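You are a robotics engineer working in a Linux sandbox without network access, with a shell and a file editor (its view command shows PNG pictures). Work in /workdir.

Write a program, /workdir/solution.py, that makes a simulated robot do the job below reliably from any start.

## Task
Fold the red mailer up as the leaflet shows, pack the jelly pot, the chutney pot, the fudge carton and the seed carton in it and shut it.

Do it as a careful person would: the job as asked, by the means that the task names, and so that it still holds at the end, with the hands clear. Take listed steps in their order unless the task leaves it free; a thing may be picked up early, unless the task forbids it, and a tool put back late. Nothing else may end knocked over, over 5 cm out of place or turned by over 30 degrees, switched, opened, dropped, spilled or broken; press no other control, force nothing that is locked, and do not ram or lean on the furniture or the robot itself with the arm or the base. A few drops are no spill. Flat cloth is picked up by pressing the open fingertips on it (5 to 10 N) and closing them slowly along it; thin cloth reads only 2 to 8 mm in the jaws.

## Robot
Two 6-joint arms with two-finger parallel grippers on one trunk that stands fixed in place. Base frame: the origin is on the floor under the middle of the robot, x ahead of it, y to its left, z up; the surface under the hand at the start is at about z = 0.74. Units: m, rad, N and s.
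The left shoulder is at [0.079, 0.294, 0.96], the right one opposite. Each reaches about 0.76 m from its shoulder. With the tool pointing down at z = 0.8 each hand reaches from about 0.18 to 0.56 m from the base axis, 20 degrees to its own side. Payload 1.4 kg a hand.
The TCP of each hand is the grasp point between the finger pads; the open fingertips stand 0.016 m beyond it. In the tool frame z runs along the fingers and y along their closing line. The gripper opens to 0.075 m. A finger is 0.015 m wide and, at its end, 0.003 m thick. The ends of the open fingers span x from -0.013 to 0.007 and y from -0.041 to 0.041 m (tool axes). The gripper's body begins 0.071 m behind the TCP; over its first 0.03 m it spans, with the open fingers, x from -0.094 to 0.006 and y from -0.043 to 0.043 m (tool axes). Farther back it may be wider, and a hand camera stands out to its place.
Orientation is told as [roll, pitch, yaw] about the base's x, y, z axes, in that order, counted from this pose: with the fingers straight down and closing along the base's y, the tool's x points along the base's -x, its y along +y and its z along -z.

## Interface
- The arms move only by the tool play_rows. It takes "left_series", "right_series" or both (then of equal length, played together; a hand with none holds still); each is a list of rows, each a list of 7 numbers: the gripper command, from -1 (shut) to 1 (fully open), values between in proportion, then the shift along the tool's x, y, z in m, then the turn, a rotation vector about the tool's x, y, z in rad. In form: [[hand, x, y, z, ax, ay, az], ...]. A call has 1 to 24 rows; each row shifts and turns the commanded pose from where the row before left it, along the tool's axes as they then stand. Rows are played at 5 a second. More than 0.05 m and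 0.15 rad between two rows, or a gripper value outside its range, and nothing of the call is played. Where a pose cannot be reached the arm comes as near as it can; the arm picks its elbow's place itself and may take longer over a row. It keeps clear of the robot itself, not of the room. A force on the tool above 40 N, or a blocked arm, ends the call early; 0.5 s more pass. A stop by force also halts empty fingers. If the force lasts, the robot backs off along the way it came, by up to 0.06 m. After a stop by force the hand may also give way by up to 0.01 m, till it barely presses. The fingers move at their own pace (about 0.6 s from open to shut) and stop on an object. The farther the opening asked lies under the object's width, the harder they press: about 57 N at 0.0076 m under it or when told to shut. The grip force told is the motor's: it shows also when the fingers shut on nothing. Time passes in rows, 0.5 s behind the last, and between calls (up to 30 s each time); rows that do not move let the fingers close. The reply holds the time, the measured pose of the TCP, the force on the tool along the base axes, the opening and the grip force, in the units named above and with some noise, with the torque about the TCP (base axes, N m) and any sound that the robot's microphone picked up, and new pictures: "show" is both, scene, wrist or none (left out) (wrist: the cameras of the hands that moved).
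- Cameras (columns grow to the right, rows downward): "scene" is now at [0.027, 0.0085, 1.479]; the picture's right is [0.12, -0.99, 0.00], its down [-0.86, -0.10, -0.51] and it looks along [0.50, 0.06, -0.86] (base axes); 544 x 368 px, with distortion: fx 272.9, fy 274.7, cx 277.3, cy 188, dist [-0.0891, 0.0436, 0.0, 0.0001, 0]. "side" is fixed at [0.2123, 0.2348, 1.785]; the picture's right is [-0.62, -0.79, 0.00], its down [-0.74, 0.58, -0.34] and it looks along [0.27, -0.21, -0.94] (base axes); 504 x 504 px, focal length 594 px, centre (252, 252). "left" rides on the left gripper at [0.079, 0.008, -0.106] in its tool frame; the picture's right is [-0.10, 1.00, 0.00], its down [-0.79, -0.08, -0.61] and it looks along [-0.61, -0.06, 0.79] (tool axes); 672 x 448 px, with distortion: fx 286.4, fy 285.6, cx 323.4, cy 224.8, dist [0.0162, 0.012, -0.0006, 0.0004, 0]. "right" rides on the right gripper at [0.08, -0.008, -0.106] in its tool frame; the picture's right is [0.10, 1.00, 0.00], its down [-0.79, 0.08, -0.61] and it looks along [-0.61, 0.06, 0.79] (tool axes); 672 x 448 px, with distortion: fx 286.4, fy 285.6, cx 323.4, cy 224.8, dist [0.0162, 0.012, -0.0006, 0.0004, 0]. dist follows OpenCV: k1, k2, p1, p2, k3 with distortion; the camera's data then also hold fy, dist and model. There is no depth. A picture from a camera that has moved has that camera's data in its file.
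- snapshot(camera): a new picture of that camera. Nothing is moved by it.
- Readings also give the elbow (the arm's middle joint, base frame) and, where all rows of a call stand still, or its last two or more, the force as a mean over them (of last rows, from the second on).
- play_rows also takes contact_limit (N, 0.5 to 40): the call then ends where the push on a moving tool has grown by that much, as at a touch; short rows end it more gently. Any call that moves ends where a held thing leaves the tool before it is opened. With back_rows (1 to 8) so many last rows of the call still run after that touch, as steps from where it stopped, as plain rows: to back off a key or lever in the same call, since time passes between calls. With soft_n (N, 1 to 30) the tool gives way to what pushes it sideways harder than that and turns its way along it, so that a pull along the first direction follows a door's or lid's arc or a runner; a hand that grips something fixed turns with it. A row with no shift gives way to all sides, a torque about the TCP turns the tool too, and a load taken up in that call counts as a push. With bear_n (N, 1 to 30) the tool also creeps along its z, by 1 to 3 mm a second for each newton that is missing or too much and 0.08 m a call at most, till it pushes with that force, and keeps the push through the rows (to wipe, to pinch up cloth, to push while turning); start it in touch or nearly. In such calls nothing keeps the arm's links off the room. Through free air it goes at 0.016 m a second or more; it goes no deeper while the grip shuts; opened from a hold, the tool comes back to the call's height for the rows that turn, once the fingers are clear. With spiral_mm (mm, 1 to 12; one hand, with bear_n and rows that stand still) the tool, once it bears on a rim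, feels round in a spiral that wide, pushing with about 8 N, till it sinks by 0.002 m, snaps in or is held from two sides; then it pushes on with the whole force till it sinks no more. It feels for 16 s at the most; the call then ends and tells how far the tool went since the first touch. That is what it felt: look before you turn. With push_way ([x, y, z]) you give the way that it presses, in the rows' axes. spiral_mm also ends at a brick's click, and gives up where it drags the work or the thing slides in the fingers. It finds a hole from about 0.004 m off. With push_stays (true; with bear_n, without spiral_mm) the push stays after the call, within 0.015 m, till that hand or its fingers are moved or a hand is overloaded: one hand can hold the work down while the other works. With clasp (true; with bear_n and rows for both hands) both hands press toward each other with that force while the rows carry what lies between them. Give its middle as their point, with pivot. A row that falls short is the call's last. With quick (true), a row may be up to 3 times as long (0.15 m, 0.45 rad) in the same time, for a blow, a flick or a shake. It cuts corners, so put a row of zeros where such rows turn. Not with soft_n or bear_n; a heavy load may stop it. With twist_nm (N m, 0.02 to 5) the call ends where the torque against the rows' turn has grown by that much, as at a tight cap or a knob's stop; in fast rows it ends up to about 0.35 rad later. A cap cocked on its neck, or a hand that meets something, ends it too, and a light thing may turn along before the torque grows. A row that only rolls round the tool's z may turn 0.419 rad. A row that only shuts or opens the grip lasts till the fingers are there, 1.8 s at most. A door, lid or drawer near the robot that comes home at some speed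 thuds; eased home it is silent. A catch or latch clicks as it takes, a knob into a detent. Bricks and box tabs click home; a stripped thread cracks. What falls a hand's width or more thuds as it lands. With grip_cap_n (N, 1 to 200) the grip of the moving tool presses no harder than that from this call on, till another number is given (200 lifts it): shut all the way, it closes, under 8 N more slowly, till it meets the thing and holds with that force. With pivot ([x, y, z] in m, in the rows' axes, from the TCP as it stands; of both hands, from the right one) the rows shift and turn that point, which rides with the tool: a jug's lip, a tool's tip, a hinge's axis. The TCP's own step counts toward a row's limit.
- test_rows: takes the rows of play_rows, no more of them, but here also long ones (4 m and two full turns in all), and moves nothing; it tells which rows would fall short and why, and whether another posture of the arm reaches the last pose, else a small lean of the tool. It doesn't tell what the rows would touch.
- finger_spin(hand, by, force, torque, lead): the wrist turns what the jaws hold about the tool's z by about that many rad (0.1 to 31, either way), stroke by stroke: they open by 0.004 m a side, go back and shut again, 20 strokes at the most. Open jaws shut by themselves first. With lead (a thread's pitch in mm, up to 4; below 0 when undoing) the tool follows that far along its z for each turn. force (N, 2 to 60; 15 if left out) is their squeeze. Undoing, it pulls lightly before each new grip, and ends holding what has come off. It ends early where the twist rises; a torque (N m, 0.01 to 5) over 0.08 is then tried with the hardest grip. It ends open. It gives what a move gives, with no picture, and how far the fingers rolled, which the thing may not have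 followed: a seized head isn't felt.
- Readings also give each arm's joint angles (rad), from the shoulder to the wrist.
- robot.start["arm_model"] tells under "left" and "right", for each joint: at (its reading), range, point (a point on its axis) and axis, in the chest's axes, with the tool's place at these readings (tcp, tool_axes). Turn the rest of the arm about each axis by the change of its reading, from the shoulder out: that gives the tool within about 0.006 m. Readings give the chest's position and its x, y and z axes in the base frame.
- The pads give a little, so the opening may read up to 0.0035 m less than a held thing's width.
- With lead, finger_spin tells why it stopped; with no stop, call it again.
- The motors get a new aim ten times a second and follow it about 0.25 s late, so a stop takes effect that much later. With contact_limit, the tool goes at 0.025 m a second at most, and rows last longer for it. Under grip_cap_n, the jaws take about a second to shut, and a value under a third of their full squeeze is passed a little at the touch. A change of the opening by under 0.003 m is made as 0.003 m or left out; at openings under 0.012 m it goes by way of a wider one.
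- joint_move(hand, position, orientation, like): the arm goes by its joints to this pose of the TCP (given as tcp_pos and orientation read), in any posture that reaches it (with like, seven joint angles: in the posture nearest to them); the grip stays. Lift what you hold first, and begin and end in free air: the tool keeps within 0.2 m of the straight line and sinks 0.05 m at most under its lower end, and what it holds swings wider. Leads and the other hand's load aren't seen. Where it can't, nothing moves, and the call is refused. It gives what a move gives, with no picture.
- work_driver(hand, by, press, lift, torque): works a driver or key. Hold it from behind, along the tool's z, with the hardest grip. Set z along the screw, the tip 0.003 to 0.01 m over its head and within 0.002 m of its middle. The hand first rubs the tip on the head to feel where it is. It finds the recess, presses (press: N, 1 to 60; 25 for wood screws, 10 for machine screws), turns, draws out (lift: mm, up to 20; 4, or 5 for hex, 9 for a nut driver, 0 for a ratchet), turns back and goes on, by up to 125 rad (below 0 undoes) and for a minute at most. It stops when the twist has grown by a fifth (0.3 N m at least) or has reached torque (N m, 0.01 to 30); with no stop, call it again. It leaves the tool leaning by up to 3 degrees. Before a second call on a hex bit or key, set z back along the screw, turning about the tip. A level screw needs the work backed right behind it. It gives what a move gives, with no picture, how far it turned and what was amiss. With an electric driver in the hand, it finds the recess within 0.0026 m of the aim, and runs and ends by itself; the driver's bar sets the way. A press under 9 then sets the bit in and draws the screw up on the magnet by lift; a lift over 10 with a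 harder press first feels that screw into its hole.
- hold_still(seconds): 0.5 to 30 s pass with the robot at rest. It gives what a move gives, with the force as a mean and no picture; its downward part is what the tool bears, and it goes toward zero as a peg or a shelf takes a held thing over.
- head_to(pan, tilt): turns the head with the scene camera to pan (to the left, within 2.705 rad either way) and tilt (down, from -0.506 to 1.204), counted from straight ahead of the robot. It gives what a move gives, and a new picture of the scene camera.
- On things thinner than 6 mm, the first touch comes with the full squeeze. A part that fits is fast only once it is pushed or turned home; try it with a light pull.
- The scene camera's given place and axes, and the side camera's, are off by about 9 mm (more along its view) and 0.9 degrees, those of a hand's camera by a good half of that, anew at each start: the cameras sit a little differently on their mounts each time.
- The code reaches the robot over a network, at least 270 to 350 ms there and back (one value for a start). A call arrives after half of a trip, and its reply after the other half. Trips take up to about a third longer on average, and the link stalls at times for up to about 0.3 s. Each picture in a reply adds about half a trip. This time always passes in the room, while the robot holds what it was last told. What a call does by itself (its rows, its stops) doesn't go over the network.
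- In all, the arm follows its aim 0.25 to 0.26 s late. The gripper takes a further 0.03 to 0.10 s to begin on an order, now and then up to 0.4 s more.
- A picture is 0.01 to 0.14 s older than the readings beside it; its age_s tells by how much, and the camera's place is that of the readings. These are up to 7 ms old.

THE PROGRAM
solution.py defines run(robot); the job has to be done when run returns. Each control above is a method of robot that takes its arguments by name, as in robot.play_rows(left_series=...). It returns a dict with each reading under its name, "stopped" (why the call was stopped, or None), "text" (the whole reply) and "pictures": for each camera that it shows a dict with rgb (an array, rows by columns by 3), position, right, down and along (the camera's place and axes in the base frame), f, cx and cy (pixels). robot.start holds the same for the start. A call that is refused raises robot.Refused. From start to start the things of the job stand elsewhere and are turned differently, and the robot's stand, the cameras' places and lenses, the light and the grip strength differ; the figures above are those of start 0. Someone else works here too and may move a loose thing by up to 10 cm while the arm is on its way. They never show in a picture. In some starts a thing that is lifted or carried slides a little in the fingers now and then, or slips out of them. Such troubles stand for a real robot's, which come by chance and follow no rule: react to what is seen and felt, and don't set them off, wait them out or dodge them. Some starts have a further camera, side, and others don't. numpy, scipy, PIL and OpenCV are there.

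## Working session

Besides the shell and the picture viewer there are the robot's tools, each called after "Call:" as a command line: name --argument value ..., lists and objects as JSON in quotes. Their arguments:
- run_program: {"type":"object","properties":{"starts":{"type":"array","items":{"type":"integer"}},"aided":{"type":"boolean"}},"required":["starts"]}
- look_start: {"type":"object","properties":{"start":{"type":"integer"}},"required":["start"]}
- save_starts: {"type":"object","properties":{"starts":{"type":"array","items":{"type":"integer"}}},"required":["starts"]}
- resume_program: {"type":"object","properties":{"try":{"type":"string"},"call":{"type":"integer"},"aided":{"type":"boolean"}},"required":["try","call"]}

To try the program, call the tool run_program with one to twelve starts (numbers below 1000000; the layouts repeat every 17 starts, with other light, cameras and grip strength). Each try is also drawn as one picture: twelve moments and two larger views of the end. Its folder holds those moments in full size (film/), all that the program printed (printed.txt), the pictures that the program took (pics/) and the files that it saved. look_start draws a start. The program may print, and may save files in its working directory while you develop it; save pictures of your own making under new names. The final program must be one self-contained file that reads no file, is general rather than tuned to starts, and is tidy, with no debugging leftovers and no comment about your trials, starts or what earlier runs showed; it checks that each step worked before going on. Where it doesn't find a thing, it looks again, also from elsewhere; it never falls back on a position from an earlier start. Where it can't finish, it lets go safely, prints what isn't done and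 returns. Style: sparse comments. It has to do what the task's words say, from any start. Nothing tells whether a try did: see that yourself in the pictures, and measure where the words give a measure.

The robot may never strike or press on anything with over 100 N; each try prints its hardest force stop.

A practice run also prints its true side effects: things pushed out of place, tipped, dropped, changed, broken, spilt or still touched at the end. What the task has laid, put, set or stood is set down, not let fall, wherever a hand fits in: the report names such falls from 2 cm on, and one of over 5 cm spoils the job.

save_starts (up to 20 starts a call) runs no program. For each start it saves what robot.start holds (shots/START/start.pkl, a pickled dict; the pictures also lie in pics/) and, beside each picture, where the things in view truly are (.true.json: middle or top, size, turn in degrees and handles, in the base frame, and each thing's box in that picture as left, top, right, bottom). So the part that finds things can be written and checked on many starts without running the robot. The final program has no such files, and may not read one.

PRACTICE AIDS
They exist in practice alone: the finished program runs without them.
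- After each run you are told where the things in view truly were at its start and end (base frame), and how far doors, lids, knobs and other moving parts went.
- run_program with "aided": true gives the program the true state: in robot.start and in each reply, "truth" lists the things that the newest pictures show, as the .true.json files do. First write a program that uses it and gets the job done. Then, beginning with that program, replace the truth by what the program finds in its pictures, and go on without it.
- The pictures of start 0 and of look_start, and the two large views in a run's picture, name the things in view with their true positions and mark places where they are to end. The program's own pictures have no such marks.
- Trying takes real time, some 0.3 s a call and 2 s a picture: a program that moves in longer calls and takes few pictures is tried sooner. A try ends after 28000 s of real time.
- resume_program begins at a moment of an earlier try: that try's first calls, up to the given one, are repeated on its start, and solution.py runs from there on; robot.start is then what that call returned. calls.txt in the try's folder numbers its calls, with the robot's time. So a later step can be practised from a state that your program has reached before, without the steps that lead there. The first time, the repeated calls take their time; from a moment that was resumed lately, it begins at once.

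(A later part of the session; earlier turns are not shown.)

```bash
cd /workdir && cat src/debug.py exp/y1.py mk2.sh dev.py; cat src/track.py
```

```text
import time, pickle, os, traceback
np.set_printoptions(precision=3, suppress=True, linewidth=200)
STD = ('t:', 'left_', 'right_', 'chest', 'head', 'left joints', 'right joints', 'stops so far')
TRUE_NAME = {'front': 'front wall', 'back': 'back wall', 'lid': 'lid', 'tuck': 'tuck flap'}
for _n, _s in (('R', 'right'), ('L', 'left')):
    for _a, _b in (('fear', 'front ear'), ('bear', 'back ear'), ('outer', 'outer wall'), ('top', 'wall top'), ('inner', 'inner wall'), ('wing', 'lid wing')):
        TRUE_NAME[_a + _n] = _s + ' ' + _b
_print, LOG = print, []


def print(*a, show=False):
    """Details go to log.txt; only headlines to the reply."""
    with open('log.txt', 'a') as f: _print(*a, file=f)
    if show: _print(*a)


def _plain(v):
    if isinstance(v, (Mailer, Table)): return (type(v).__name__, v.__dict__)
    return v


class Spy:
    """Wraps the robot: logs replies and keeps the truth."""
    def __init__(s, robot):
        s._r = robot; s.start = robot.start; s.Refused = robot.Refused; s.T = {}; s.n = 0; s.t = 0; s.job = None; s.told = {}; s.gauge = (np.eye(3), np.zeros(3), 0); s.base = 0
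        s.note(robot.start, 'start')
    def note(s, r, name):
        for t in r.get('truth') or []: s.T[t['name']] = t
        s.t = r.get('t', s.t)
        r = dict(r); r['text'] = r.get('text', '')[:400] if r.get('stopped') else ''; r.pop('arm_model', None)
        with open('log.pkl', 'ab') as f: pickle.dump(dict(n=s.n, call=name, r=r), f)
        if s.job: s.keep()
    def keep(s, **more):
        a = s.job.arms; keep = {k: _plain(v) for k, v in s.job.__dict__.items() if k not in ('robot', 'arms')}
        with open('state.pkl', 'ab') as f: pickle.dump(dict(t=s.t, n=s.n, arms=(a.aim, a.sent, a.lead, a.gap), T=s.T, job=keep, off=OFF, gauge=s.gauge, **more), f)
    def __getattr__(s, name):
        f = getattr(s._r, name)
        def g(**kw):
            r = f(**kw); s.n += 1; s.note(r, name)
            if name in ('play_rows', 'hold_still'):
                extra = [l[:150] for l in r['text'].split('\n') if l and not l.startswith(STD)]
                if extra: print(f'  >>#{s.n}', extra)
            return r
        return g
    def ang(s):
        return {k: s.T['red mailer ' + v]['now'] for k, v in TRUE_NAME.items() if 'red mailer ' + v in s.T}
    def true(s, p): return s.gauge[0] @ np.asarray(p, float) + s.gauge[1]
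    def mailer(s):
        t = s.T['red mailer']; yaw = t['yaw'] + s.gauge[2]; tilt = t['tilt'] if t['tilt'] > 6 else 0
        o = s.true(vec(*t['centre'][:2], TABLE)) - rz(yaw) @ V * .059 * (1 - cd(tilt))
        return Mailer(o, yaw, {**s.ang(), 'base': tilt})
    def set_gauge(s, m):
        if 'red mailer' in s.T:
            t = s.T['red mailer']; d = wrap(m.yaw - t['yaw'], 180); s.gauge = (rz(d), m.o - rz(d) @ vec(*t['centre'][:2], TABLE), d)
    def angles(s):
        new = {k: a for k, a in s.ang().items() if abs(a - s.told.get(k, 0)) > 1.4}; s.told.update(new)
        return ' '.join(f"{k}={a:.0f}" for k, a in new.items())


def say(job, tag='', hands=SIDE, at=TIP, show=False):
    s, a, m = job.robot, job.arms, job.box
    o = f'#{s.n} {tag} '
    for h in hands:
        o += f"{h[0]}{np.round(m.local(a.point(h, at)) * 1e3).astype(int)} F{np.round(m.R.T @ a.push(h), 1)} g{a.opening(h) * 1e3:.0f} "
    if 'red mailer' in s.T:
        t = s.T['red mailer']
        o += f"| M{np.round(m.local(s.true(t['centre'])) * 1e3).astype(int)} y{wrap(t['yaw'] + s.gauge[2] - m.yaw, 180):.0f} t{t['tilt']} | {s.angles()}"
    print(o, show=show)


def begin(cls, robot, run=None):
    """With run: takes up the state that that try had at the resumed moment."""
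    j = cls(Spy(robot)); j.robot.job = j
    if run:
        ds = []
        with open(f'/workdir/runs/{run}/state.pkl', 'rb') as f:
            while f.peek(1): ds.append(pickle.load(f))
        d = [d for d in ds if 'mark' in d and abs(d['t'] - robot.start['t']) < .06][-1]
        j.arms.aim, j.arms.sent, j.arms.lead, j.arms.gap = d['arms']; j.robot.T = {**d['T'], **j.robot.T}; j.robot.gauge = d['gauge']; j.robot.n = d['n']; j.resumed = d['mark']
        for c in OFF: OFF[c][:] = d['off'][c]
        for k, v in d['job'].items():
            if isinstance(v, tuple) and v and isinstance(v[0], str) and v[0] in ('Mailer', 'Table'):
                o = object.__new__(globals()[v[0]]); o.__dict__.update(v[1]); v = o
            if k != 'resumed': setattr(j, k, v)
        j.robot.angles()
    return j


def stages(j, steps, upto=None):
    """Runs (name, function) steps, from the resumed one on; marks a moment to resume at before each."""
    names = [n for n, _ in steps]; t0 = time.time(); heads = []
    try:
        for name, f in steps[names.index(j.resumed) if getattr(j, 'resumed', None) else 0:]:
            j.wait(.5); j.robot.keep(mark=name); heads.append(f'{name}@{j.robot.n}'); print('==', heads[-1])
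            f()
            if name == upto: break
    except Exception as e:
        print(traceback.format_exc()); heads.append(f'FAILED #{j.robot.n} {e!r}')
    print(' '.join(heads), f'| t {j.robot.t:.0f} real {time.time() - t0:.0f}', ' '.join(f'{k}={a:.0f}' for k, a in j.robot.ang().items() if abs(a) > 2), show=True)


class Truthful:
    def look(s, **free):
        s.views()
        s.robot.keep(look=free, truth=_plain(s.robot.mailer()))
        s.box = s.robot.mailer()


class T(Truthful, Folding): pass
def run(robot):
    j = begin(T, robot)
    def cal(): j.calibrate(); j.robot.set_gauge(j.box); print('gauge', j.robot.gauge[1:], OFF)
    stages(j, [('cal', cal), ('room', j.make_room), ('drag', j.drag), ('lid', j.raise_lid), ('front', j.front_wall), ('back', j.back_wall), ('end', lambda: 0)])
#!/bin/bash
cd /workdir/src; cat kin.py model.py track.py scene.py motion.py plan.py job.py goods.py drag.py fold.py walls.py pack.py lid.py debug.py ../"$1" > ../solution.py; cd ..; python3 -m py_compile solution.py
import pickle, sys, time, types, os
for _f in os.environ.get('SRC','kin model track scene motion plan').split():
    exec(open(f'/workdir/src/{_f}.py').read())
np.set_printoptions(precision=2,suppress=True,linewidth=200)
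def unpickle(f):
    out=[]
    with open(f,'rb') as f:
        while f.peek(1): out.append(pickle.load(f))
    return out
def load(run):
    out=unpickle(f'/workdir/runs/{run}/log.pkl'); now={}
    st={d['n']:d for d in unpickle(f'/workdir/runs/{run}/state.pkl')} if os.path.exists(f'/workdir/runs/{run}/state.pkl') else {}
    for e in out:
        now={**now,**e['r']}
        for k in ('pictures','truth','heard'): now[k]=e['r'].get(k)
        e['r']=now; e['state']=st.get(e['n'])
    return out
def arms_of(e):
    a=Arms(types.SimpleNamespace(start=e['r']))
    if e.get('state'): a.lead=e['state']['arms'][2]
    return a
def views_of(e):
    a=arms_of(e); out=[View(c,p,a) for c,p in (e['r'].get('pictures') or {}).items()]
    for v in out: v.n=e['n']
    return out
AB={'front wall':'front','back wall':'back','lid':'lid','tuck flap':'tuck'}
for a,n in(('right','R'),('left','L')):
    AB.update({f'{a} front ear':'fear'+n,f'{a} back ear':'bear'+n,f'{a} outer wall':'outer'+n,f'{a} wall top':'top'+n,f'{a} inner wall':'inner'+n,f'{a} lid wing':'wing'+n})
def truth(T,old=None):
    ang=dict(old.ang) if old else {}; m=old
    for t in T or []:
        if t['name']=='red mailer': m=Mailer(vec(*t['centre'][:2],.74),t['yaw'])
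        elif 'now' in t: ang[AB[t['name'][11:]]]=t['now']
    return Mailer(m.o,m.yaw,ang)
def reset():
    for o in OFF.values(): o[:]=0
def draw(v,m,sc=1):
    im=cv2.resize(v.rgb,None,fx=sc,fy=sc,interpolation=cv2.INTER_CUBIC)
    F=frames(m.ang); eye=m.local(v.p)
    for c in cv2.findContours(v.blind.astype(np.uint8),cv2.RETR_LIST,cv2.CHAIN_APPROX_NONE)[0]: cv2.polylines(im,[(c*sc).astype(np.int32)],True,(0,120,255),1)
    up=np.array([(F[n][0].T@(eye-F[n][1]))[2]>CARD/2 for n in NAMES]); P=place(F,EDGE_PANEL,np.c_[EDGE_AT,CARD*up[EDGE_PANEL]])
    for p in v.project(m.world(P[~hidden(F,eye,P,EDGE_PANEL)])):
        if np.abs(p).max()<2000: cv2.circle(im,tuple(((p+.5)*sc).astype(int)),1,(255,255,0),-1)
    if getattr(v,'edges',None) and 'miss' in v.edges:
        for p,r in zip(v.edges['px'],v.edges['miss']): cv2.circle(im,tuple(((p+.5)*sc).astype(int)),1,(0,255,0) if abs(r)<1.5 else (255,0,255),-1)
    return im
def tile(ims,cols,out='/workdir/tmp/a.png'):
    h=max(i.shape[0] for i in ims);w=max(i.shape[1] for i in ims)
    W=np.zeros((h*((len(ims)+cols-1)//cols),w*cols,3),np.uint8)
    for k,i in enumerate(ims): W[k//cols*h:k//cols*h+i.shape[0],k%cols*w:k%cols*w+i.shape[1]]=i
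    cv2.imwrite(out,W[...,::-1])


def hand_hulls(p, R, gap):
    """Convex pieces that cover a gripper with its camera."""
    out = []
    for s in (-1, 1):
        rings = [[(x, s * (gap / 2 + y), z) for x in xs for y in (0, thick)] for xs, thick, z in
                 (((.006, -.005), .003, .016), ((.006, -.028), .008, -.008), ((.006, -.075), .028, -.06))]
        out += [rings[0] + rings[1], rings[1] + rings[2]]
    wide = max(.045, gap / 2 + .028)
    for xs, ys, zs in (((-.1, .008), (-wide, wide), (-.092, -.056)), ((-.075, -.013), (-.031, .031), (-.2, -.09)),
                       ((.07, .105), (-.022, .022), (-.135, -.1)), ((-.02, .08), (-.012, .012), (-.14, -.118))):
        out.append([(x, y, z) for x in xs for y in ys for z in zs])
    return [p + np.array(h) @ R.T for h in out]


def arm_hulls(hand, q):
    links = fk(hand, q, True)[2]
    ball = np.array([(x, y, z) for x in (-1, 0, 1) for y in (-1, 0, 1) for z in (-1, 0, 1) if x or y or z], float)
    ball /= np.linalg.norm(ball, axis=1, keepdims=True)
    return [np.r_[links[i][0] + ball * r, links[i + 1][0] + ball * r] for i, r in ((1, .06), (2, .065), (3, .058))]


def redness(c):
    return np.log((c[..., 0] + 6) / (c[..., 1] + 6))


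class View:
    """A picture, with its camera's true place p and axes R."""

    def __init__(self, name, pic, arms):
        self.name, self.rgb = name, np.asarray(pic['rgb'])
        self.img = cv2.GaussianBlur(self.rgb.astype(np.float32), (0, 0), .6)
        self.h, self.w = self.rgb.shape[:2]
        self.f = vec(pic['f'], pic.get('fy', pic['f']))
        self.c = vec(pic['cx'], pic['cy']) - .5
        self.k = np.array(pic.get('dist', np.zeros(5)), float)
        self.arms = {h: (arms.joints(h), arms.opening(h)) for h in SIDE}
        p, R = np.array(pic['position'], float), Rot.from_matrix(np.c_[pic['right'], pic['down'], pic['along']]).as_matrix()
        o, A = arms.reading(name) if name in SIDE else (0, np.eye(3))
        self.told = A.T @ (p - o), A.T @ R
        self.refresh()

    def mount(self, off):
        p, R = self.told
        return p + R @ off[:3], R @ rotv(off[3:6])

    def camera(self, off):
        p, R = self.mount(off)
        o, A = fk(self.name, self.arms[self.name][0], off=off) if self.name in SIDE else (0, np.eye(3))
        return o + A @ p, A @ R

    def refresh(self):
        """Places the camera, and marks as blind what the robot hides."""
        self.p, self.R = self.camera(OFF[self.name])
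        mask = np.zeros((self.h, self.w), np.uint8)
        for hand, (q, gap) in self.arms.items():
            hulls = hand_hulls(*fk(hand, q), gap)
            for hull in hulls[:5] if hand == self.name else hulls + arm_hulls(hand, q):
                Q = (hull - self.p) @ self.R
                if (Q[:, 2] > .02).sum() > 2:
                    px = np.clip(self.pixels(Q[Q[:, 2] > .02]), -3000, 3000)
                    cv2.fillConvexPoly(mask, cv2.convexHull(px.astype(np.int32)), 1)
        self.blind = cv2.dilate(mask, np.ones((9, 9), np.uint8))

    def pixels(self, Q):
        xy = Q[..., :2] / np.maximum(Q[..., 2:], 1e-3)
        r2 = np.minimum((xy ** 2).sum(-1, keepdims=True), 3.)
        k1, k2, p1, p2, k3 = self.k
        tang = 2 * xy * (xy @ vec(p2, p1))[..., None] + r2 * vec(p2, p1)
        return (xy * (1 + r2 * (k1 + r2 * (k2 + r2 * k3))) + tang) * self.f + self.c

    def project(self, P):
        return self.pixels((P - self.p) @ self.R)

    def on_level(self, px, z):
        K = np.array([[self.f[0], 0, self.c[0]], [0, self.f[1], self.c[1]], [0, 0, 1]])
        xy = cv2.undistortPoints(np.asarray(px, float).reshape(-1, 1, 2), K, self.k).reshape(-1, 2)
        d = np.c_[xy, np.ones(len(xy))] @ self.R.T
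        return self.p + d * ((z - self.p[2]) / d[:, 2:])

    def sample(self, px, img=None):
        grid = px.astype(np.float32).reshape(len(px), -1, 2)
        img = self.img if img is None else img
        out = cv2.remap(img, grid, None, cv2.INTER_LINEAR, borderMode=cv2.BORDER_CONSTANT, borderValue=(1, 1, 1))
        return out.reshape(px.shape[:-1] + img.shape[2:])

    def sees(self, px):
        return self.sample(px, self.blind) == 0


def match_edges(view, m, reach):
    """Looks for the end of the red across each visible cut edge."""
    F, eye = frames(m.ang), m.local(view.p)
    up = np.array([(F[n][0].T @ (eye - F[n][1]))[2] > CARD / 2 for n in NAMES])
    flat = np.c_[EDGE_AT, CARD * up[EDGE_PANEL]]
    P = place(F, EDGE_PANEL, flat)
    px = view.project(m.world(P))
    across, along = [view.project(m.world(place(F, EDGE_PANEL, flat + .003 * np.c_[d, 0 * flat[:, 0]]))) - px
                     for d in (EDGE_OUT, EDGE_OUT[:, ::-1] * (-1, 1))]
    n = np.c_[along[:, 1], -along[:, 0]] / (np.linalg.norm(along, axis=1, keepdims=True) + 1e-9)
    width = (n * across).sum(1)
    n *= np.sign(width)[:, None]
    ok = view.sees(px) & (np.abs(width) > .12 * np.linalg.norm(along, axis=1)) & ((m.world(P) - view.p) @ view.R[:, 2] > .04)
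    idx = np.flatnonzero(ok)
    idx = idx[~hidden(F, eye, P[idx], EDGE_PANEL[idx])]
    if not len(idx):
        return None
    px, n = px[idx], n[idx]
    s = np.arange(-reach - 4, reach + 4.1, .5)
    col = view.sample(px[:, None] + s[:, None] * n[:, None])
    run = np.cumsum(np.clip((redness(col) - RED) / .25 + .5, 0, 1), 1)
    i = np.arange(8, len(s) - 8)
    score = (run[:, i - 1] - run[:, i - 7]) / 6 - (run[:, i + 3] - run[:, i]) / 3
    best = (score * np.exp(-.25 * (s[i] / max(reach, 3)) ** 2)).argmax(1)
    k, j = np.arange(len(idx)), i[best]
    a, b = col[k, j - 5], col[k, j + 4]
    mix = ((col[k[:, None], j[:, None] + np.arange(-5, 5)] - b[:, None]) * (a - b)[:, None]).sum(2)
    mix = np.clip(mix / (((a - b) ** 2).sum(1)[:, None] + 1e-6), 0, 1)
    found = px + (s[j] - 2.75 + .5 * mix.sum(1))[:, None] * n
    good = (score[k, best] > .5) & view.sees(found + 3 * n)
    if not good.any():
        return None
    return dict(panel=EDGE_PANEL[idx][good], flat=flat[idx][good], px=found[good], n=n[good], tried=EDGE_PANEL[idx])


RED = .6
APEX = vec(.006, .0012, .016)
OFF_SD = np.r_[.007, .007, .009, np.radians([.6, .6, .6, .7, .5, .6, 2, 2, 2.3]), .007, .005, .003, np.radians([.8, .8, .1])]
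JITTER_SD = np.r_[[.0008] * 3, np.radians([.16] * 3)]


def fingertips(views):
    """The pixels of a hand's two open fingertips: the tops of what stays grey in all its pictures."""
    view, out = views[0], []
    warm = np.mean([v.img[..., 0] - .6 * v.img[..., 2] for v in views], 0)
    for guess in view.pixels((open_tips(view) - view.told[0]) @ view.told[1]):
        corner = guess.astype(int) - (55, 60)
        crop = warm[corner[1]:corner[1] + 130, corner[0]:corner[0] + 110]
        level = np.percentile(crop, (4, 70)).mean()
        fine = cv2.resize(crop, None, fx=4, fy=4, interpolation=cv2.INTER_CUBIC) < level
        parts = cv2.connectedComponents(fine.astype(np.uint8))[1]
        body = parts == np.bincount(parts[-8:][fine[-8:]], minlength=2).argmax()
        top = np.argmax(body.sum(1) >= 8)
        if top < 8 or not 8 < body[top + 24:top + 25].sum() < 80:
            return None
        out.append(corner + (vec(np.nonzero(body[top:top + 12])[1].mean() + .5, top) / 4 - .5))
    return np.array(out)


def open_tips(view):
    return np.array([APEX * (1, s, 1) + (0, s * view.arms[view.name][1] / 2, 0) for s in (-1, 1)])


def fit(m, views, free, reaches=(14, 8, 4, 3), tips=None):
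    """Fits the mailer's free values (name: how far each may be off) to its edges in the views.
    With tips, each hand's fingertip pixels, it also fits OFF."""
    cameras = [] if tips is None else sorted({v.name for v in views})
    n, k = len(free), len(free) + 18 * len(cameras)
    sd = np.r_[list(free.values()), np.tile(OFF_SD, len(cameras)), np.tile(JITTER_SD, len(views))]
    x, eye = np.zeros(len(sd)), np.eye(len(sd))
    at = {name: np.arange(18) + n + 18 * i for i, name in enumerate(cameras)}
    for name in cameras:
        x[at[name]] = OFF[name]

    def mailer(x):
        return m.moved(**dict(zip(free, x)))

    def aim(i, x):
        v, y = views[i], x[k + 6 * i:k + 6 * i + 6]
        p, R = v.camera(x[at[v.name]] if cameras else OFF[v.name])
        return p + R @ (y[:3] - np.cross(y[3:], (0, 0, .14))), R @ rotv(y[3:])

    def miss(v, e, P, p, R):
        return ((v.pixels((P - p) @ R) - e['px']) * e['n']).sum(1)

    def tip_miss(v, x):
        p, R = v.mount(x[at[v.name]])
        return (v.pixels((open_tips(v) - p) @ R) - tips[v.name]).ravel()

    for reach in reaches:
        for i, v in enumerate(views):
            if cameras:
                OFF[v.name][:] = x[at[v.name]]
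                v.refresh()
            v.p, v.R = aim(i, x)
            v.edges = match_edges(v, mailer(x), reach)
        for scale in (reach / 2, reach / 4, max(reach / 8, .6)):
            H, g = np.diag(1 / sd ** 2), x / sd ** 2
            shapes = [(s, frames(s.ang)) for s in [mailer(x)] + [mailer(x + eye[j] * sd[j] * 1e-3) for j in range(n)]]
            for i, v in enumerate(views):
                if v.edges:
                    e, own = v.edges, np.r_[at.get(v.name, []), k + 6 * i + np.arange(6)].astype(int)
                    P, *others = [s.world(place(F, e['panel'], e['flat'])) for s, F in shapes]
                    here = aim(i, x)
                    r = e['miss'] = miss(v, e, P, *here)
                    J = [miss(v, e, Q, *here) for Q in others] + [miss(v, e, P, *aim(i, x + eye[j] * sd[j] * 1e-3)) for j in own]
                    own = np.r_[np.arange(n), own]
                    J = (np.array(J) - r).T / (sd[own] * 1e-3)
                    w = 1 / (1 + (r / scale) ** 2) ** 2 / max(2 * scale, 2.5) ** 2
                    H[np.ix_(own, own)] += J.T @ (J * w[:, None])
                    g[own] += J.T @ (r * w)
            for name in tips or ():
                v, own = next(v for v in views if v.name == name), at[name]
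                r = tip_miss(v, x)
                J = (np.array([tip_miss(v, x + eye[j] * sd[j] * 1e-3) for j in own]) - r).T / (sd[own] * 1e-3)
                H[np.ix_(own, own)] += J.T @ J / 1.2 ** 2
                g[own] += J.T @ r / 1.2 ** 2
            x = x - np.linalg.solve(H, g)
    for name in cameras:
        OFF[name][:] = x[at[name]]
    out = mailer(x)
    out.spread = dict(zip(free, np.sqrt(np.diag(np.linalg.inv(H)))))
    out.hits, out.tried = np.zeros(len(NAMES)), np.zeros(len(NAMES))
    for i, v in enumerate(views):
        v.jitter = x[k + 6 * i:k + 6 * i + 6]  #D
        if v.edges:
            out.hits += np.bincount(v.edges['panel'][np.abs(v.edges['miss']) < 1.5], minlength=len(NAMES))
            out.tried += np.bincount(v.edges['tried'], minlength=len(NAMES))
    return out


def top_view(view, xs, ys, z):
    """The picture laid on a level, rows along x and columns along y, and where it shows that level."""
    px = view.project(np.stack(np.broadcast_arrays(xs[:, None], ys, z), -1))
    return view.sample(px), view.sees(px)


def find_blank(view, cell=.005):
    xs, ys = np.arange(-.1, .95, cell), np.arange(-.65, .65, cell)
    colour, seen = top_view(view, xs, ys, TABLE + CARD)
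    red = (np.where(redness(colour) > RED, 1, -1) * seen).astype(np.float32)
    best, half = (0, None), int(.32 / cell)
    for yaw in range(-180, 180, 4):
        shape = np.zeros((2 * half + 1,) * 2, np.uint8)
        for *_, poly in PANELS.values():
            cv2.fillPoly(shape, [np.round((poly @ rz(yaw)[:2, :2].T)[:, ::-1] / cell + half).astype(np.int32)], 1)
        weights = 2. * shape - cv2.dilate(shape, np.ones((9, 9), np.uint8))
        _, score, _, (j, i) = cv2.minMaxLoc(cv2.matchTemplate(red, weights.astype(np.float32), cv2.TM_CCORR))
        if score / np.abs(weights).sum() > best[0]:
            best = score / np.abs(weights).sum(), Mailer((xs[i + half], ys[j + half], TABLE), yaw)
    return best[1] if best[0] > .45 else None
```

```bash
cd /workdir && for s in 9 0 14; do echo "=== $s"; cat runs/059_start$s/log.txt | cut -c1-260 | tail -70; done
```

```text
=== 9
== cal@1
gauge (array([0.005, 0.003, 0.   ]), -0.08122124235575257) {'left': array([-0.008, -0.   ,  0.009, -0.007,  0.001,  0.005,  0.009,  0.001,  0.006, -0.079,  0.024, -0.029, -0.013, -0.   ,  0.003,  0.005, -0.016, -0.   ]), 'right': array([-0.001, -0.013,  0.015,
== room@58
blank 414.0 530.0
chutney pot miss 0.11226469 [0.009 0.003 0.   ] 0 11.218842281268934 20
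#66 gripped l[-474  257    9] F[ 0.2  0.  -0.1] g43 | M[0 0 1] y0 t0 | 
#70 down l[-551  112   10] F[ 0.1 -0.   1. ] g43 | M[0 0 1] y0 t0 | 
blank 412.0 530.0
jelly pot miss 0.13862205 [0.001 0.    0.   ] 0 6.637295239200412 10
#81 gripped l[-445   29    9] F[-0.  -0.1  1.9] g43 | M[0 0 1] y0 t0 | 
#84 down l[-533  210   13] F[ 0.   0.7 -1.5] g44 | M[0 0 1] y0 t0 | 
blank 412.0 530.0
== drag@90
#90 drag [0.013 0.091 0.   ] 80 | M[0 0 1] y0 t0 | 
blank 560.0 851.0
#97 drag [-0.01   0.014  0.   ] 33 | M[0 0 2] y0 t0 | 
blank 592.0 936.0
#103 drag [-0.016  0.008  0.   ] 7 | M[1 1 2] y0 t0 | 
blank 574.0 921.0
#108 drag [ 0.001 -0.002  0.   ] -2 | M[1 1 2] y-1 t0 | 
== lid@109
#114 hold r[  3 -25   1] F[  0.3   0.5 -16.3] g0 | M[1 1 1] y-1 t0 | 
#122 push l[  1 257  12] F[ 0.3 -9.9 -6. ] g70 | M[0 0 1] y0 t0 | 
#123 up l[  1 212 100] F[-0.  -4.8 -2.5] g70 | M[ 0 -1  1] y0 t0 | back=9 lid=14 tuck=3
#128 prised l[  2 240 119] F[-0.3  1.  -2.5] g70 | M[0 0 1] y0 t0 | back=-0 lid=3 tuck=0
#133 under l[ 11 237  31] F[-0.3 -5.6 -4.4] g70 | M[0 0 1] y0 t0 | lid=6
#135 raised l[  2  37 204] F[-0.5 -0.6  0.9] g70 | M[0 0 1] y0 t0 | back=75 lid=17 tuck=3
#140 out l[  3 217 212] F[-0.1 -0.2 -0.7] g70 | M[0 0 1] y0 t0 | back=36 lid=6
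== front@141
#145 tipped l[  1 202  44] F[-0.2  0.2  0.7] g0 r[   5 -150   13] F[ 0.7  1.3 -0.8] g0 | M[ 0 11 35] y0 t34 | back=35
#158 hold l[2 1 3] F[ -0.4   0.9 -15. ] g0 | M[ 1 -1  1] y1 t0 | front=34 back=33
#162 over l[1 9 3] F[ -0.3  -0.9 -16.8] g0 r[  8 -55   5] F[ 0.7 12.1 -0.6] g0 | M[0 7 1] y1 t0 | front=57 lid=5
#168 front l[-2 -2 95] F[0.1 1.9 1.5] g0 r[   0 -138   55] F[ 0.1 -0.3  0.4] g0 | M[0 0 1] y0 t0 | front=31
== back@169
#179 hold r[-1  8  1] F[  0.2   0.9 -17.7] g0 | M[0 0 1] y0 t0 | tuck=1
#184 second l[ 0 39 92] F[ 0.  -0.9 -0.2] g0 r[-1  8  1] F[  0.2   0.8 -17.5] g0 | M[ 0 -1  1] y0 t0 | back=99 lid=10
#191 block l[ -2 134  87] F[ 0.5 -0.1 -0.4] g0 r[  4 -68  13] F[ 0.9  3.  -2.1] g0 | M[0 0 1] y0 t0 | front=23 back=50 lid=6
#193 waited l[ 0  7 32] F[ 0.1 -1.4 -1.7] g0 r[  4 -68  12] F[ 1.   2.9 -1.9] g0 | M[ -2 -52   2] y-2 t0 | back=93 lid=9
#198 back l[-11 213  92] F[-0.2  2.6  1. ] g0 r[ 17 -31  41] F[ 0.3  3.1 -2.3] g0 | M[0 0 1] y0 t0 | front=25 back=51 lid=6
== end@199
cal@1 room@58 drag@90 lid@109 front@141 back@169 end@199 | t 367 real 459 front=25 back=51 lid=6
=== 0
== cal@1
gauge (array([0.006, 0.001, 0.   ]), -0.35859487719005756) {'left': array([ 0.003,  0.001, -0.007,  0.003, -0.007, -0.002, -0.01 ,  0.003,  0.   , -0.021, -0.039, -0.003,  0.001,  0.001,  0.001,  0.01 , -0.005,  0.   ]), 'right': array([-0.006, -0.001,  0.003,
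== room@58
blank 387.0 530.0
jelly pot miss 0.12678257 [0.002 0.004 0.   ] 0 5.887124924786427 20
#67 gripped l[352 -88  14] F[ 0.  -0.3 -1. ] g43 | M[0 0 1] y-0 t0 | 
#70 down l[433  96  13] F[ 0.7 -1.3 -4.4] g43 | M[0 0 1] y-0 t0 | 
blank 383.0 530.0
chutney pot miss 0.10171315 [0.001 0.004 0.   ] 0 0.7117122060358619 20
#82 gripped l[288 102  10] F[0.  0.2 0.4] g44 | M[0 0 1] y-0 t0 | 
#86 down l[534  78  12] F[-0.  -0.3 -0.7] g44 | M[0 0 1] y-0 t0 | 
blank 387.0 530.0
seed carton miss 0.16091314 [-0.001 -0.001  0.   ] 0 49 20
#98 gripped r[-311   90    5] F[-0.1  0.1 -0.2] g38 | M[0 0 1] y-0 t0 | 
#103 down r[-467   28    7] F[-0.3 -1.1 -3.5] g38 | M[0 0 1] y-0 t0 | 
blank 387.0 530.0
fudge carton miss 0.050368905 [ 0.002 -0.001  0.   ] 2 13 20
#114 gripped r[-231 -115    5] F[0.4 0.3 1. ] g34 | M[0 0 1] y-0 t0 | 
#118 down r[-537  -53   10] F[-0.2 -0.6 -2.1] g34 | M[0 0 1] y-0 t0 | 
blank 382.0 530.0
== drag@124
#124 drag [-0.069 -0.033  0.   ] -86 | M[0 0 1] y-0 t0 | 
blank 629.0 864.0
#131 drag [-0.043  0.007  0.   ] -31 | M[0 0 2] y0 t0 | 
blank 623.0 919.0
#136 drag [-0.036 -0.014  0.   ] -6 | M[ 1 -1  2] y-1 t0 | 
blank 597.0 908.0
#141 drag [-0.009  0.006  0.   ] -3 | M[ 1 -1  2] y-0 t0 | 
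== lid@142
#146 hold r[ -2 -28   1] F[  0.5   0.9 -16.5] g0 | M[ 1 -1  1] y-0 t0 | 
#154 push l[  1 248  10] F[ 0.1 -7.4 -2.4] g70 | M[0 0 1] y0 t0 | 
#155 up l[  1 214  99] F[-0.1 -5.9 -0.1] g70 | M[0 0 1] y0 t0 | back=13 lid=23 tuck=5
#160 prised l[ -1 240 117] F[ 0.1 -0.1  0.7] g70 | M[0 0 1] y0 t0 | back=-0 lid=6 tuck=0
#163 under l[  7 232  29] F[-0.7 -2.8 -2.2] g70 | M[0 0 1] y0 t0 | lid=9
#165 raised l[  0  35 206] F[-0.4  0.7  2.7] g70 | M[0 0 1] y0 t0 | back=72 lid=22 tuck=3
#170 out l[ -1 218 210] F[-0.5  1.2  0.8] g70 | M[0 0 1] y0 t0 | back=35 lid=10
== front@171
#175 tipped l[ -1 202  45] F[-0.4  1.   1.6] g0 r[   2 -149   13] F[ 0.   0.1 -0.5] g0 | M[ 0 12 35] y0 t34 | 
#188 hold l[0 6 0] F[ -0.1  -0.4 -17.7] g0 | M[0 0 1] y0 t0 | front=34 back=32 lid=8
#192 over l[-1 11  0] F[ -0.1  -1.7 -18.9] g0 r[  6 -55   7] F[ 0.1 10.4 -0. ] g0 | M[1 8 1] y1 t0 | front=56
#198 front l[-1  5 89] F[ 0.3 -0.8 -2. ] g0 r[  -2 -139   55] F[-0.2 -0.2  0.2] g0 | M[0 0 1] y0 t0 | front=30
== back@199
Traceback (most recent call last):
  File "solution.py", line 1442, in stages
    f()
    ~^^
  File "solution.py", line 1320, in back_wall
    self.travel(b, under(.25, 22, 55))
    ~~~~~~~~~~~^^^^^^^^^^^^^^^^^^^^^^^
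  File "solution.py", line 903, in travel
    raise Trouble(f'the {hand} hand finds no free way')
<run_path>.Trouble: the left hand finds no free way

cal@1 room@58 drag@124 lid@142 front@171 back@199 FAILED #199 Trouble('the left hand finds no free way') | t 378 real 457 front=30 back=32 lid=8
=== 14
== cal@1
gauge (array([-0.002, -0.001,  0.   ]), -0.6525428504732247) {'left': array([-0.004, -0.008, -0.006,  0.004,  0.004,  0.006,  0.011,  0.006,  0.004,  0.001,  0.004,  0.032,  0.003, -0.001,  0.001,  0.013, -0.011, -0.   ]), 'right': array([-0.002, -0.001, -0.  
== room@58
blank 433.0 530.0
chutney pot miss 0.110087544 [-0.001  0.005  0.   ] 0 76.9051580986359 20
#67 gripped l[-362  -54    7] F[ 0.3 -0.5  4.7] g43 | M[0 0 1] y0 t0 | 
#72 down l[-438   93   11] F[-0.3  0.2 -0.6] g43 | M[0 0 1] y0 t0 | 
blank 430.0 530.0
seed carton miss 0.97412246 [-0.02 -0.02  0.  ] 32 58 20
blank 427.0 530.0
seed carton miss 0.18746209 [0.004 0.001 0.   ] 1 52 30
#89 gripped r[259 258   7] F[ 0.2 -0.1  0.1] g38 | M[0 0 1] y0 t0 | 
#94 down r[464  28   8] F[ 1.4  3.  -6.9] g38 | M[0 0 1] y0 t0 | 
blank 436.0 530.0
Traceback (most recent call last):
  File "solution.py", line 1442, in stages
    f()
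    ~^^
  File "solution.py", line 1114, in make_room
    raise Trouble('the goods cannot be moved out of the way')
<run_path>.Trouble: the goods cannot be moved out of the way

cal@1 room@58 FAILED #99 Trouble('the goods cannot be moved out of the way') | t 174 real 185 
```

```bash
cd /workdir && ls src_v1; cat src_v1/fold.py; cat tmp/walls.old.py
```

```text
debug.py
fold.py
job.py
kin.py
lid.py
model.py
motion.py
pack.py
track.py
walls.py
xlib.py


def leaning(out, tilt):
    """The direction of fingers that come from the side `out`, tilted from the vertical."""
    return -out * sd(tilt) - UP * cd(tilt)


def behind(out, hinge, r, angle, off=0.):
    """A point at r from a hinge of the base, off behind a wall that stands at this angle."""
    return out * (hinge + r * cd(angle) + off * sd(angle)) + UP * (CARD / 2 + r * sd(angle) - off * cd(angle))


class Folding(Job):
    def pad(self, out, side, tip, tilt, gap=.07, forward=0, finger=1):
        """The open hand with its outer (1) or inner (-1) fingertip at tip."""
        along = leaning(out, tilt) * cd(forward) - side * sd(forward)
        return (*self.pose(tip + finger * (UP * sd(tilt) - out * cd(tilt)) * gap / 2, along, side), gap)

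    def hold(self, hand, tip, along, camera, force=17, via=()):
        a = self.arms
        first, *rest_ = [self.pose(p, along, camera) for p in (*via, tip + UP * .04, tip + UP * .015)]
        a.move(hand, *a.swing(hand, (*first, 0)), *rest_)
        a.settle(hand)
        at = self.pose(tip, along, camera)
        a.move(hand, at, loaded(hand, *at, self.box.world(tip), -UP * force), step=.01)
        say(self, 'hold', [hand])  #D

    def prise(self, hand, out, side, hinge, size, upto, force, forward=0):
        """Lifts a flat flap by friction on its edge till its creases keep it off the table."""
        a = self.arms

        def at(r, angle, dz=0., along=0., down=0.):
            tip = behind(out, hinge, r, angle, CARD / 2) + UP * dz
            p, R, gap = self.pad(out, side, tip, 16 - 1.3 * angle, forward=forward)
            push = -along * (out * cd(angle) + UP * sd(angle)) - down * UP
            return (*loaded(hand, p, R, self.box.world(tip), self.box.R @ push), gap)

        a.move(hand, *a.swing(hand, at(size + .012, 0, .04)), at(size + .012, 0, .012))
        a.settle(hand)
        a.move(hand, at(size + .012, 0, down=3), at(size - .012, 0, down=3), at(size - .005, 0, along=force, down=4), step=.006)
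        say(self, 'push', [hand])  #D
        a.move(hand, *[at(size - .005, x, along=force) for x in np.linspace(0, upto, 9)], step=.012)
        say(self, 'up', [hand])  #D
        a.now = self.robot.hold_still(seconds=3)
        say(self, 'wait', [hand])  #D
        a.move(hand, at(size + .025, upto), step=.02)
        say(self, 'off', [hand])  #D

    def wait(self, seconds):
        self.arms.now = self.robot.hold_still(seconds=seconds)

    def release(self, hand, by=.05):
        a = self.arms
        a.move(hand, a.raised(hand, .004), a.raised(hand, by), step=.02)

    def raise_lid(self, f, b, near):
        a = self.arms
        self.hold(f, vec(0, -.025, CARD), leaning(-V, 47), near)
        self.look()
        self.prise(b, V, near, .059, .2255, 32, 6)
        a.move(b, self.pad(V, near, V * .31 + UP * .04, 48), self.pad(V, near, V * .303 + UP * .012, 48))
        a.settle(b)
        a.move(b, self.pad(V, near, V * .303, 48), self.pad(V, near, V * .25, 48), step=.008)
        say(self, 'under', [b])  #D
        arc = [self.pad(V, near, behind(V, .059, .19, x, .003), min(48, 98 - .8 * x)) for x in range(10, 91, 10)]
        a.move(b, *arc, step=.025)
        self.wait(4)
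        say(self, 'raised', [b])  #D
        a.move(b, *arc[:3:-1], self.pad(V, near, behind(V, .059, .26, 45), 45), step=.025)
        self.release(f, .03)
        say(self, 'out', [b])  #D

    def front_wall(self, f, b, near):
        a = self.arms

        def on_lid(r, angle):
            return (*self.pose(behind(V, .059, r, angle, -.005), leaning(V, 25) - .2 * near, near), 0)

        def under(r, angle):
            return self.pose(behind(-V, .059, r, angle, .005), leaning(-V, 55), near)

        a.play({f: [self.pose(vec(0, -.15, .04), leaning(-V, 55), near), self.pose(vec(0, -.15, .012), leaning(-V, 55), near)],
                b: [on_lid(.26, 45), on_lid(.26, 62), on_lid(.15, 75)]})
        self.look()
        a.move(b, *[on_lid(.15, x) for x in (60, 45, 30, 15)], step=.015)
        say(self, 'tipped')  #D
        a.move(f, self.pose(vec(0, -.082, .008), leaning(-V, 55), near), step=.015)
        say(self, 'under', [f])  #D
        a.move(b, *[on_lid(.15, x) for x in (30, 50, 75)], step=.015)
        self.look()
        self.hold(b, vec(0, .003, CARD), leaning(V, 25) - .15 * near, near)
        self.look()
        for x in (45, 90, 120, 150):
            a.move(f, *[under(.042, y) for y in (x - 30, x - 15, x)], step=.01)
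            say(self, f'a{x}')  #D
        self.wait(6)
        say(self, 'waited')  #D
        a.move(f, under(.042, 120), under(.042, 90), under(.045, 60), under(.09, 40), step=.012)
        self.release(b, .09)
        say(self, 'front')  #D

    def back_wall(self, f, b, near):
        a = self.arms

        def under(r, angle, tilt):
            return self.pose(behind(V, .059, r, angle, .005), leaning(V, tilt), near)

        a.move(b, under(.15, 75, 25), under(.27, 62, 30), under(.28, 35, 50), under(.25, 22, 55), under(.13, 30, 55))
        self.look()
        self.hold(f, vec(0, .01, CARD), leaning(-V, 25) - .15 * near, near, via=[vec(0, -.1, .1), vec(0, -.01, .09)])
        self.look()
        a.move(b, under(.11, 55, 55), under(.1, 75, 52), under(.09, 100, 42), under(.09, 108, 40), step=.015)
        self.wait(3)
        say(self, 'second')  #D
        a.move(b, under(.1, 75, 52), under(.11, 50, 55), step=.015)
        self.release(f, .08)
        a.move(f, *[self.pose(p, leaning(-V, 55), near) for p in (vec(0, -.09, .08), vec(0, -.09, .02), vec(0, -.067, .008))])
        say(self, 'block')  #D
        for x in (80, 100, 125, 145, 162):
            a.move(b, under(.06, x, np.clip(130 - .8 * x, 15, 52)), step=.012)
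            say(self, f'a{x}')  #D
        self.wait(6)
        say(self, 'waited')  #D
        a.move(b, under(.06, 125, 30), under(.07, 90, 45), under(.11, 55, 55), step=.015)
        a.move(f, self.pose(vec(0, -.12, .04), leaning(-V, 50), near))
        say(self, 'back')  #D


def slant(s, lean, forward):
    """Fingers that come from the mailer's side s and from its front, by these angles."""
    return -s * U * np.tan(np.radians(lean)) + V * np.tan(np.radians(forward)) - UP


class Walls(Folding):
    def side(self, hand):
        return -SIDE[hand]

    def pinch(self, hand, tip, along, camera, via=(), force=6, gap=.045):
        a = self.arms
        first, *others = [(*self.pose(p, along, camera), gap) for p in (*via, tip + UP * .06)]
        a.move(hand, *a.swing(hand, first), *others)
        a.settle(hand)
        at = self.pose(tip, along, camera)
        a.move(hand, (*at, gap), step=.02)
        a.move(hand, (*at, .012), (*at, .012), (*at, 0), (*at, 0), (*at, 0))
        if force:
            a.move(hand, loaded(hand, *at, self.box.world(tip), -UP * force))
        say(self, 'pinch', [hand])  #D

    def unpinch(self, hand, gap=.04, by=.07):
        a = self.arms
        at = a.pose(hand)
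        a.move(hand, at, (*at, gap), (*at, gap), (*at, gap), a.raised(hand, by), step=.02)

    def hold_front(self, hand):
        s = self.side(hand)
        self.pinch(hand, vec(s * .055, -.061, .027), slant(s, 33, 0), s * U)

    def turn(self, hand, o, yaw):
        a, s = self.arms, self.side(hand)
        high = slant(s, 45, 0)
        a.move(hand, *[self.pose(p, d, s * U) for p, d in ((vec(0, .17, .15), slant(s, 30, -35)), (vec(0, .15, .28), high), (vec(0, -.05, .27), high))])
        tip, along = vec(0, -.063, .027), slant(s, 18, 0)
        self.pinch(hand, tip, along, s * U, via=[vec(0, -.063, .13)], force=0)
        m, way = self.box, []
        for f in np.linspace(0, 1, 8):
            self.box = Mailer(m.o + f * (o - m.o), m.yaw + f * wrap(yaw - m.yaw, 180), m.ang)
            way.append(self.pose(tip + UP * .002, along, s * U))
        a.move(hand, *way, self.pose(tip, along, s * U), turn=.08)
        say(self, 'turned', [hand])  #D
        self.unpinch(hand)

    def ear(self, hand, wall, camera, stages, hold):
        a, s, t = self.arms, self.side(hand), 1 if wall == 'back' else -1
        R, shift = frames(self.box.ang)[wall]

        def at(angle, lean, forward, r=.035, z=.025, up=0.):
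            tip = vec(s * (.1 + r * cd(angle) + .005 * sd(angle)), t * (.059 + z), CARD / 2 + r * sd(angle) - .005 * cd(angle))
            return (*self.pose(R @ tip + shift + UP * up, slant(s, lean, forward), camera), 0)

        a.move(hand, *a.swing(hand, at(*stages[0], r=.085, up=.04)), at(*stages[0], r=.075))
        a.settle(hand)
        a.move(hand, *[at(*x) for x in stages], step=.012)
        say(self, 'ear', [hand])  #D
        self.wait(hold)
        back = [x for x in stages[::-1] if x[0] > .45 * stages[-1][0] - 5]
        a.move(hand, *[at(*x) for x in back], at(*back[-1], r=.06, up=.01), at(*back[-1], r=.09, up=.05), step=.02)
        say(self, 'off', [hand])  #D

    def ears(self, hand):
        s = self.side(hand)
        self.ear(hand, 'back', -V, ((-25, 48, 0), (0, 48, 0), (30, 48, 10), (60, 48, 25), (80, 48, 40), (95, 48, 45)), 2)
        self.arms.move(hand, self.pose(vec(s * .22, -.01, .1), slant(s, 40, 30), s * U - V))
        self.ear(hand, 'back', s * U, ((20, 45, 35), (45, 40, 32), (70, 35, 28), (90, 30, 28), (115, 25, 28), (140, 20, 28), (152, 20, 28)), 5)
        self.ear(hand, 'front', s * U, ((-25, 30, 15), (0, 30, 15), (22, 30, 12), (45, 30, 8), (68, 28, 5), (90, 25, 3), (115, 22, 0), (140, 20, 0), (152, 20, 0)), 5)

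    def right_walls(self, hand):
        """Sets the held front wall upright and pushes the back wall up from behind."""
        a, s, holder, m = self.arms, self.side(hand), OTHER[hand], self.box
        turn, pivot = rotv(-m.R @ U * np.radians(89 - m.ang['front'])), m.world(-.059 * V)
        a.move(holder, (pivot + turn @ (a.aim[holder][0] - pivot), turn @ a.aim[holder][1]))

        def at(u, v, z=.09):
            return (*self.pose(vec(s * u, v, z), slant(s, 48, 0), -V), 0)

        a.move(hand, *a.swing(hand, at(.22, .11, .12)), at(.1, .115))
        a.move(hand, at(.1, .035), step=.012)
        say(self, 'righted')  #D
        self.wait(1)
        a.move(hand, at(.1, .1), step=.008)
        a.move(hand, at(.22, .11, .12))
        self.robot.snapshot(camera='scene')  #D
        say(self, 'let go')  #D

    def tipped(self, pose, out, angle):
        """A holding hand's pose with the mailer's side `out` raised by that angle."""
        m = self.box
        turn, pivot = rotv(m.R @ np.cross(out, UP) * np.radians(angle)), m.world(-out * .16)
        return pivot + turn @ (pose[0] - pivot) + UP * .004, turn @ pose[1]

    def side_wall(self, hand):
        a, out, holder = self.arms, self.side(hand) * U, OTHER[hand]

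        def inner(tip, tilt, gap, force=0 * U, forward=28):
            p, R, gap = self.pad(out, -V, tip, tilt, gap, forward, -1)
            return (*loaded(hand, p, R, self.box.world(tip), self.box.R @ force), gap)

        def rolled(bend, tilt, gap, push):
            normal = out * cd(bend) + UP * sd(bend)
            tip = (out * (.103 - .0068 * sd(bend / 2) - .038 * sd(bend)) + .003 * normal
                   + UP * (.0597 + .0068 * cd(bend / 2) + .038 * cd(bend)))
            return inner(tip, tilt, gap, -push * (UP * sd(bend) + out * max(0, cd(bend))))

        a.move(hand, *a.swing(hand, inner(out * .25 + UP * .06, 48, 0, forward=10)), inner(out * .245 + UP * .008, 48, 0, forward=10))
        a.settle(hand)
        down, level = a.aim[holder], a.pose(holder)
        a.move(holder, level, self.tipped(level, out, 4.5), self.tipped(level, out, 4.5), step=.01)
        say(self, 'tipped')  #D
        a.move(hand, inner(out * .208 + UP * .008, 48, 0, forward=10), step=.012)
        say(self, 'under')  #D
        a.move(holder, level, down, step=.01)
        say(self, 'down')  #D
        self.look()
        a.move(hand, *[inner(behind(out, .103, .1, x, .005), 48 - x / 20, x / 90 * .04, 1.3 * (UP * cd(x) - out * sd(x)), 10 + x / 5)
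                       for x in (15, 30, 45, 60, 75, 90)], step=.012)
        say(self, 'upright', [hand])  #D
        self.look()
        a.move(hand, *[rolled(*x) for x in ((22, 42, .055, 3), (45, 40, .06, 3), (68, 35, .06, 3), (90, 30, .058, 3),
                                            (112, 18, .049, 4), (135, 6, .04, 6))], step=.008)
        say(self, 'rolled', [hand])  #D

        def astride(z, tilt, gap, down=0):
            tip = out * .1045 + UP * z
            p, R, gap = self.pad(out, -V, tip, tilt, gap, 28)
            return (*loaded(hand, p, R, self.box.world(tip), -UP * down), gap)

        a.move(hand, astride(.026, 0, .032, 7), astride(.017, 0, .028, 7), astride(.017, 0, .028, 7), step=.006)
        say(self, 'deep', [hand])  #D
        z = self.box.local(a.point(hand))[2]
        for tilt, gap in ((0, .028), (4, .022), (9, .016), (9, .011), (4, 0), (0, 0)):
            a.move(hand, astride(z, tilt, gap), astride(z, tilt, gap))
            say(self, f'{tilt} {gap}', [hand])  #D
        self.unpinch(hand, .03, .065)
        self.hold(hand, out * .0985 + UP * .063, slant(0, 0, 28), -V, force=19)
        self.wait(1)
        self.release(hand, .03)

    def hold_side(self, hand):
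        self.pinch(hand, vec(self.side(hand) * .0995, -.01, .032), slant(0, 0, 28), -V, force=8)
```

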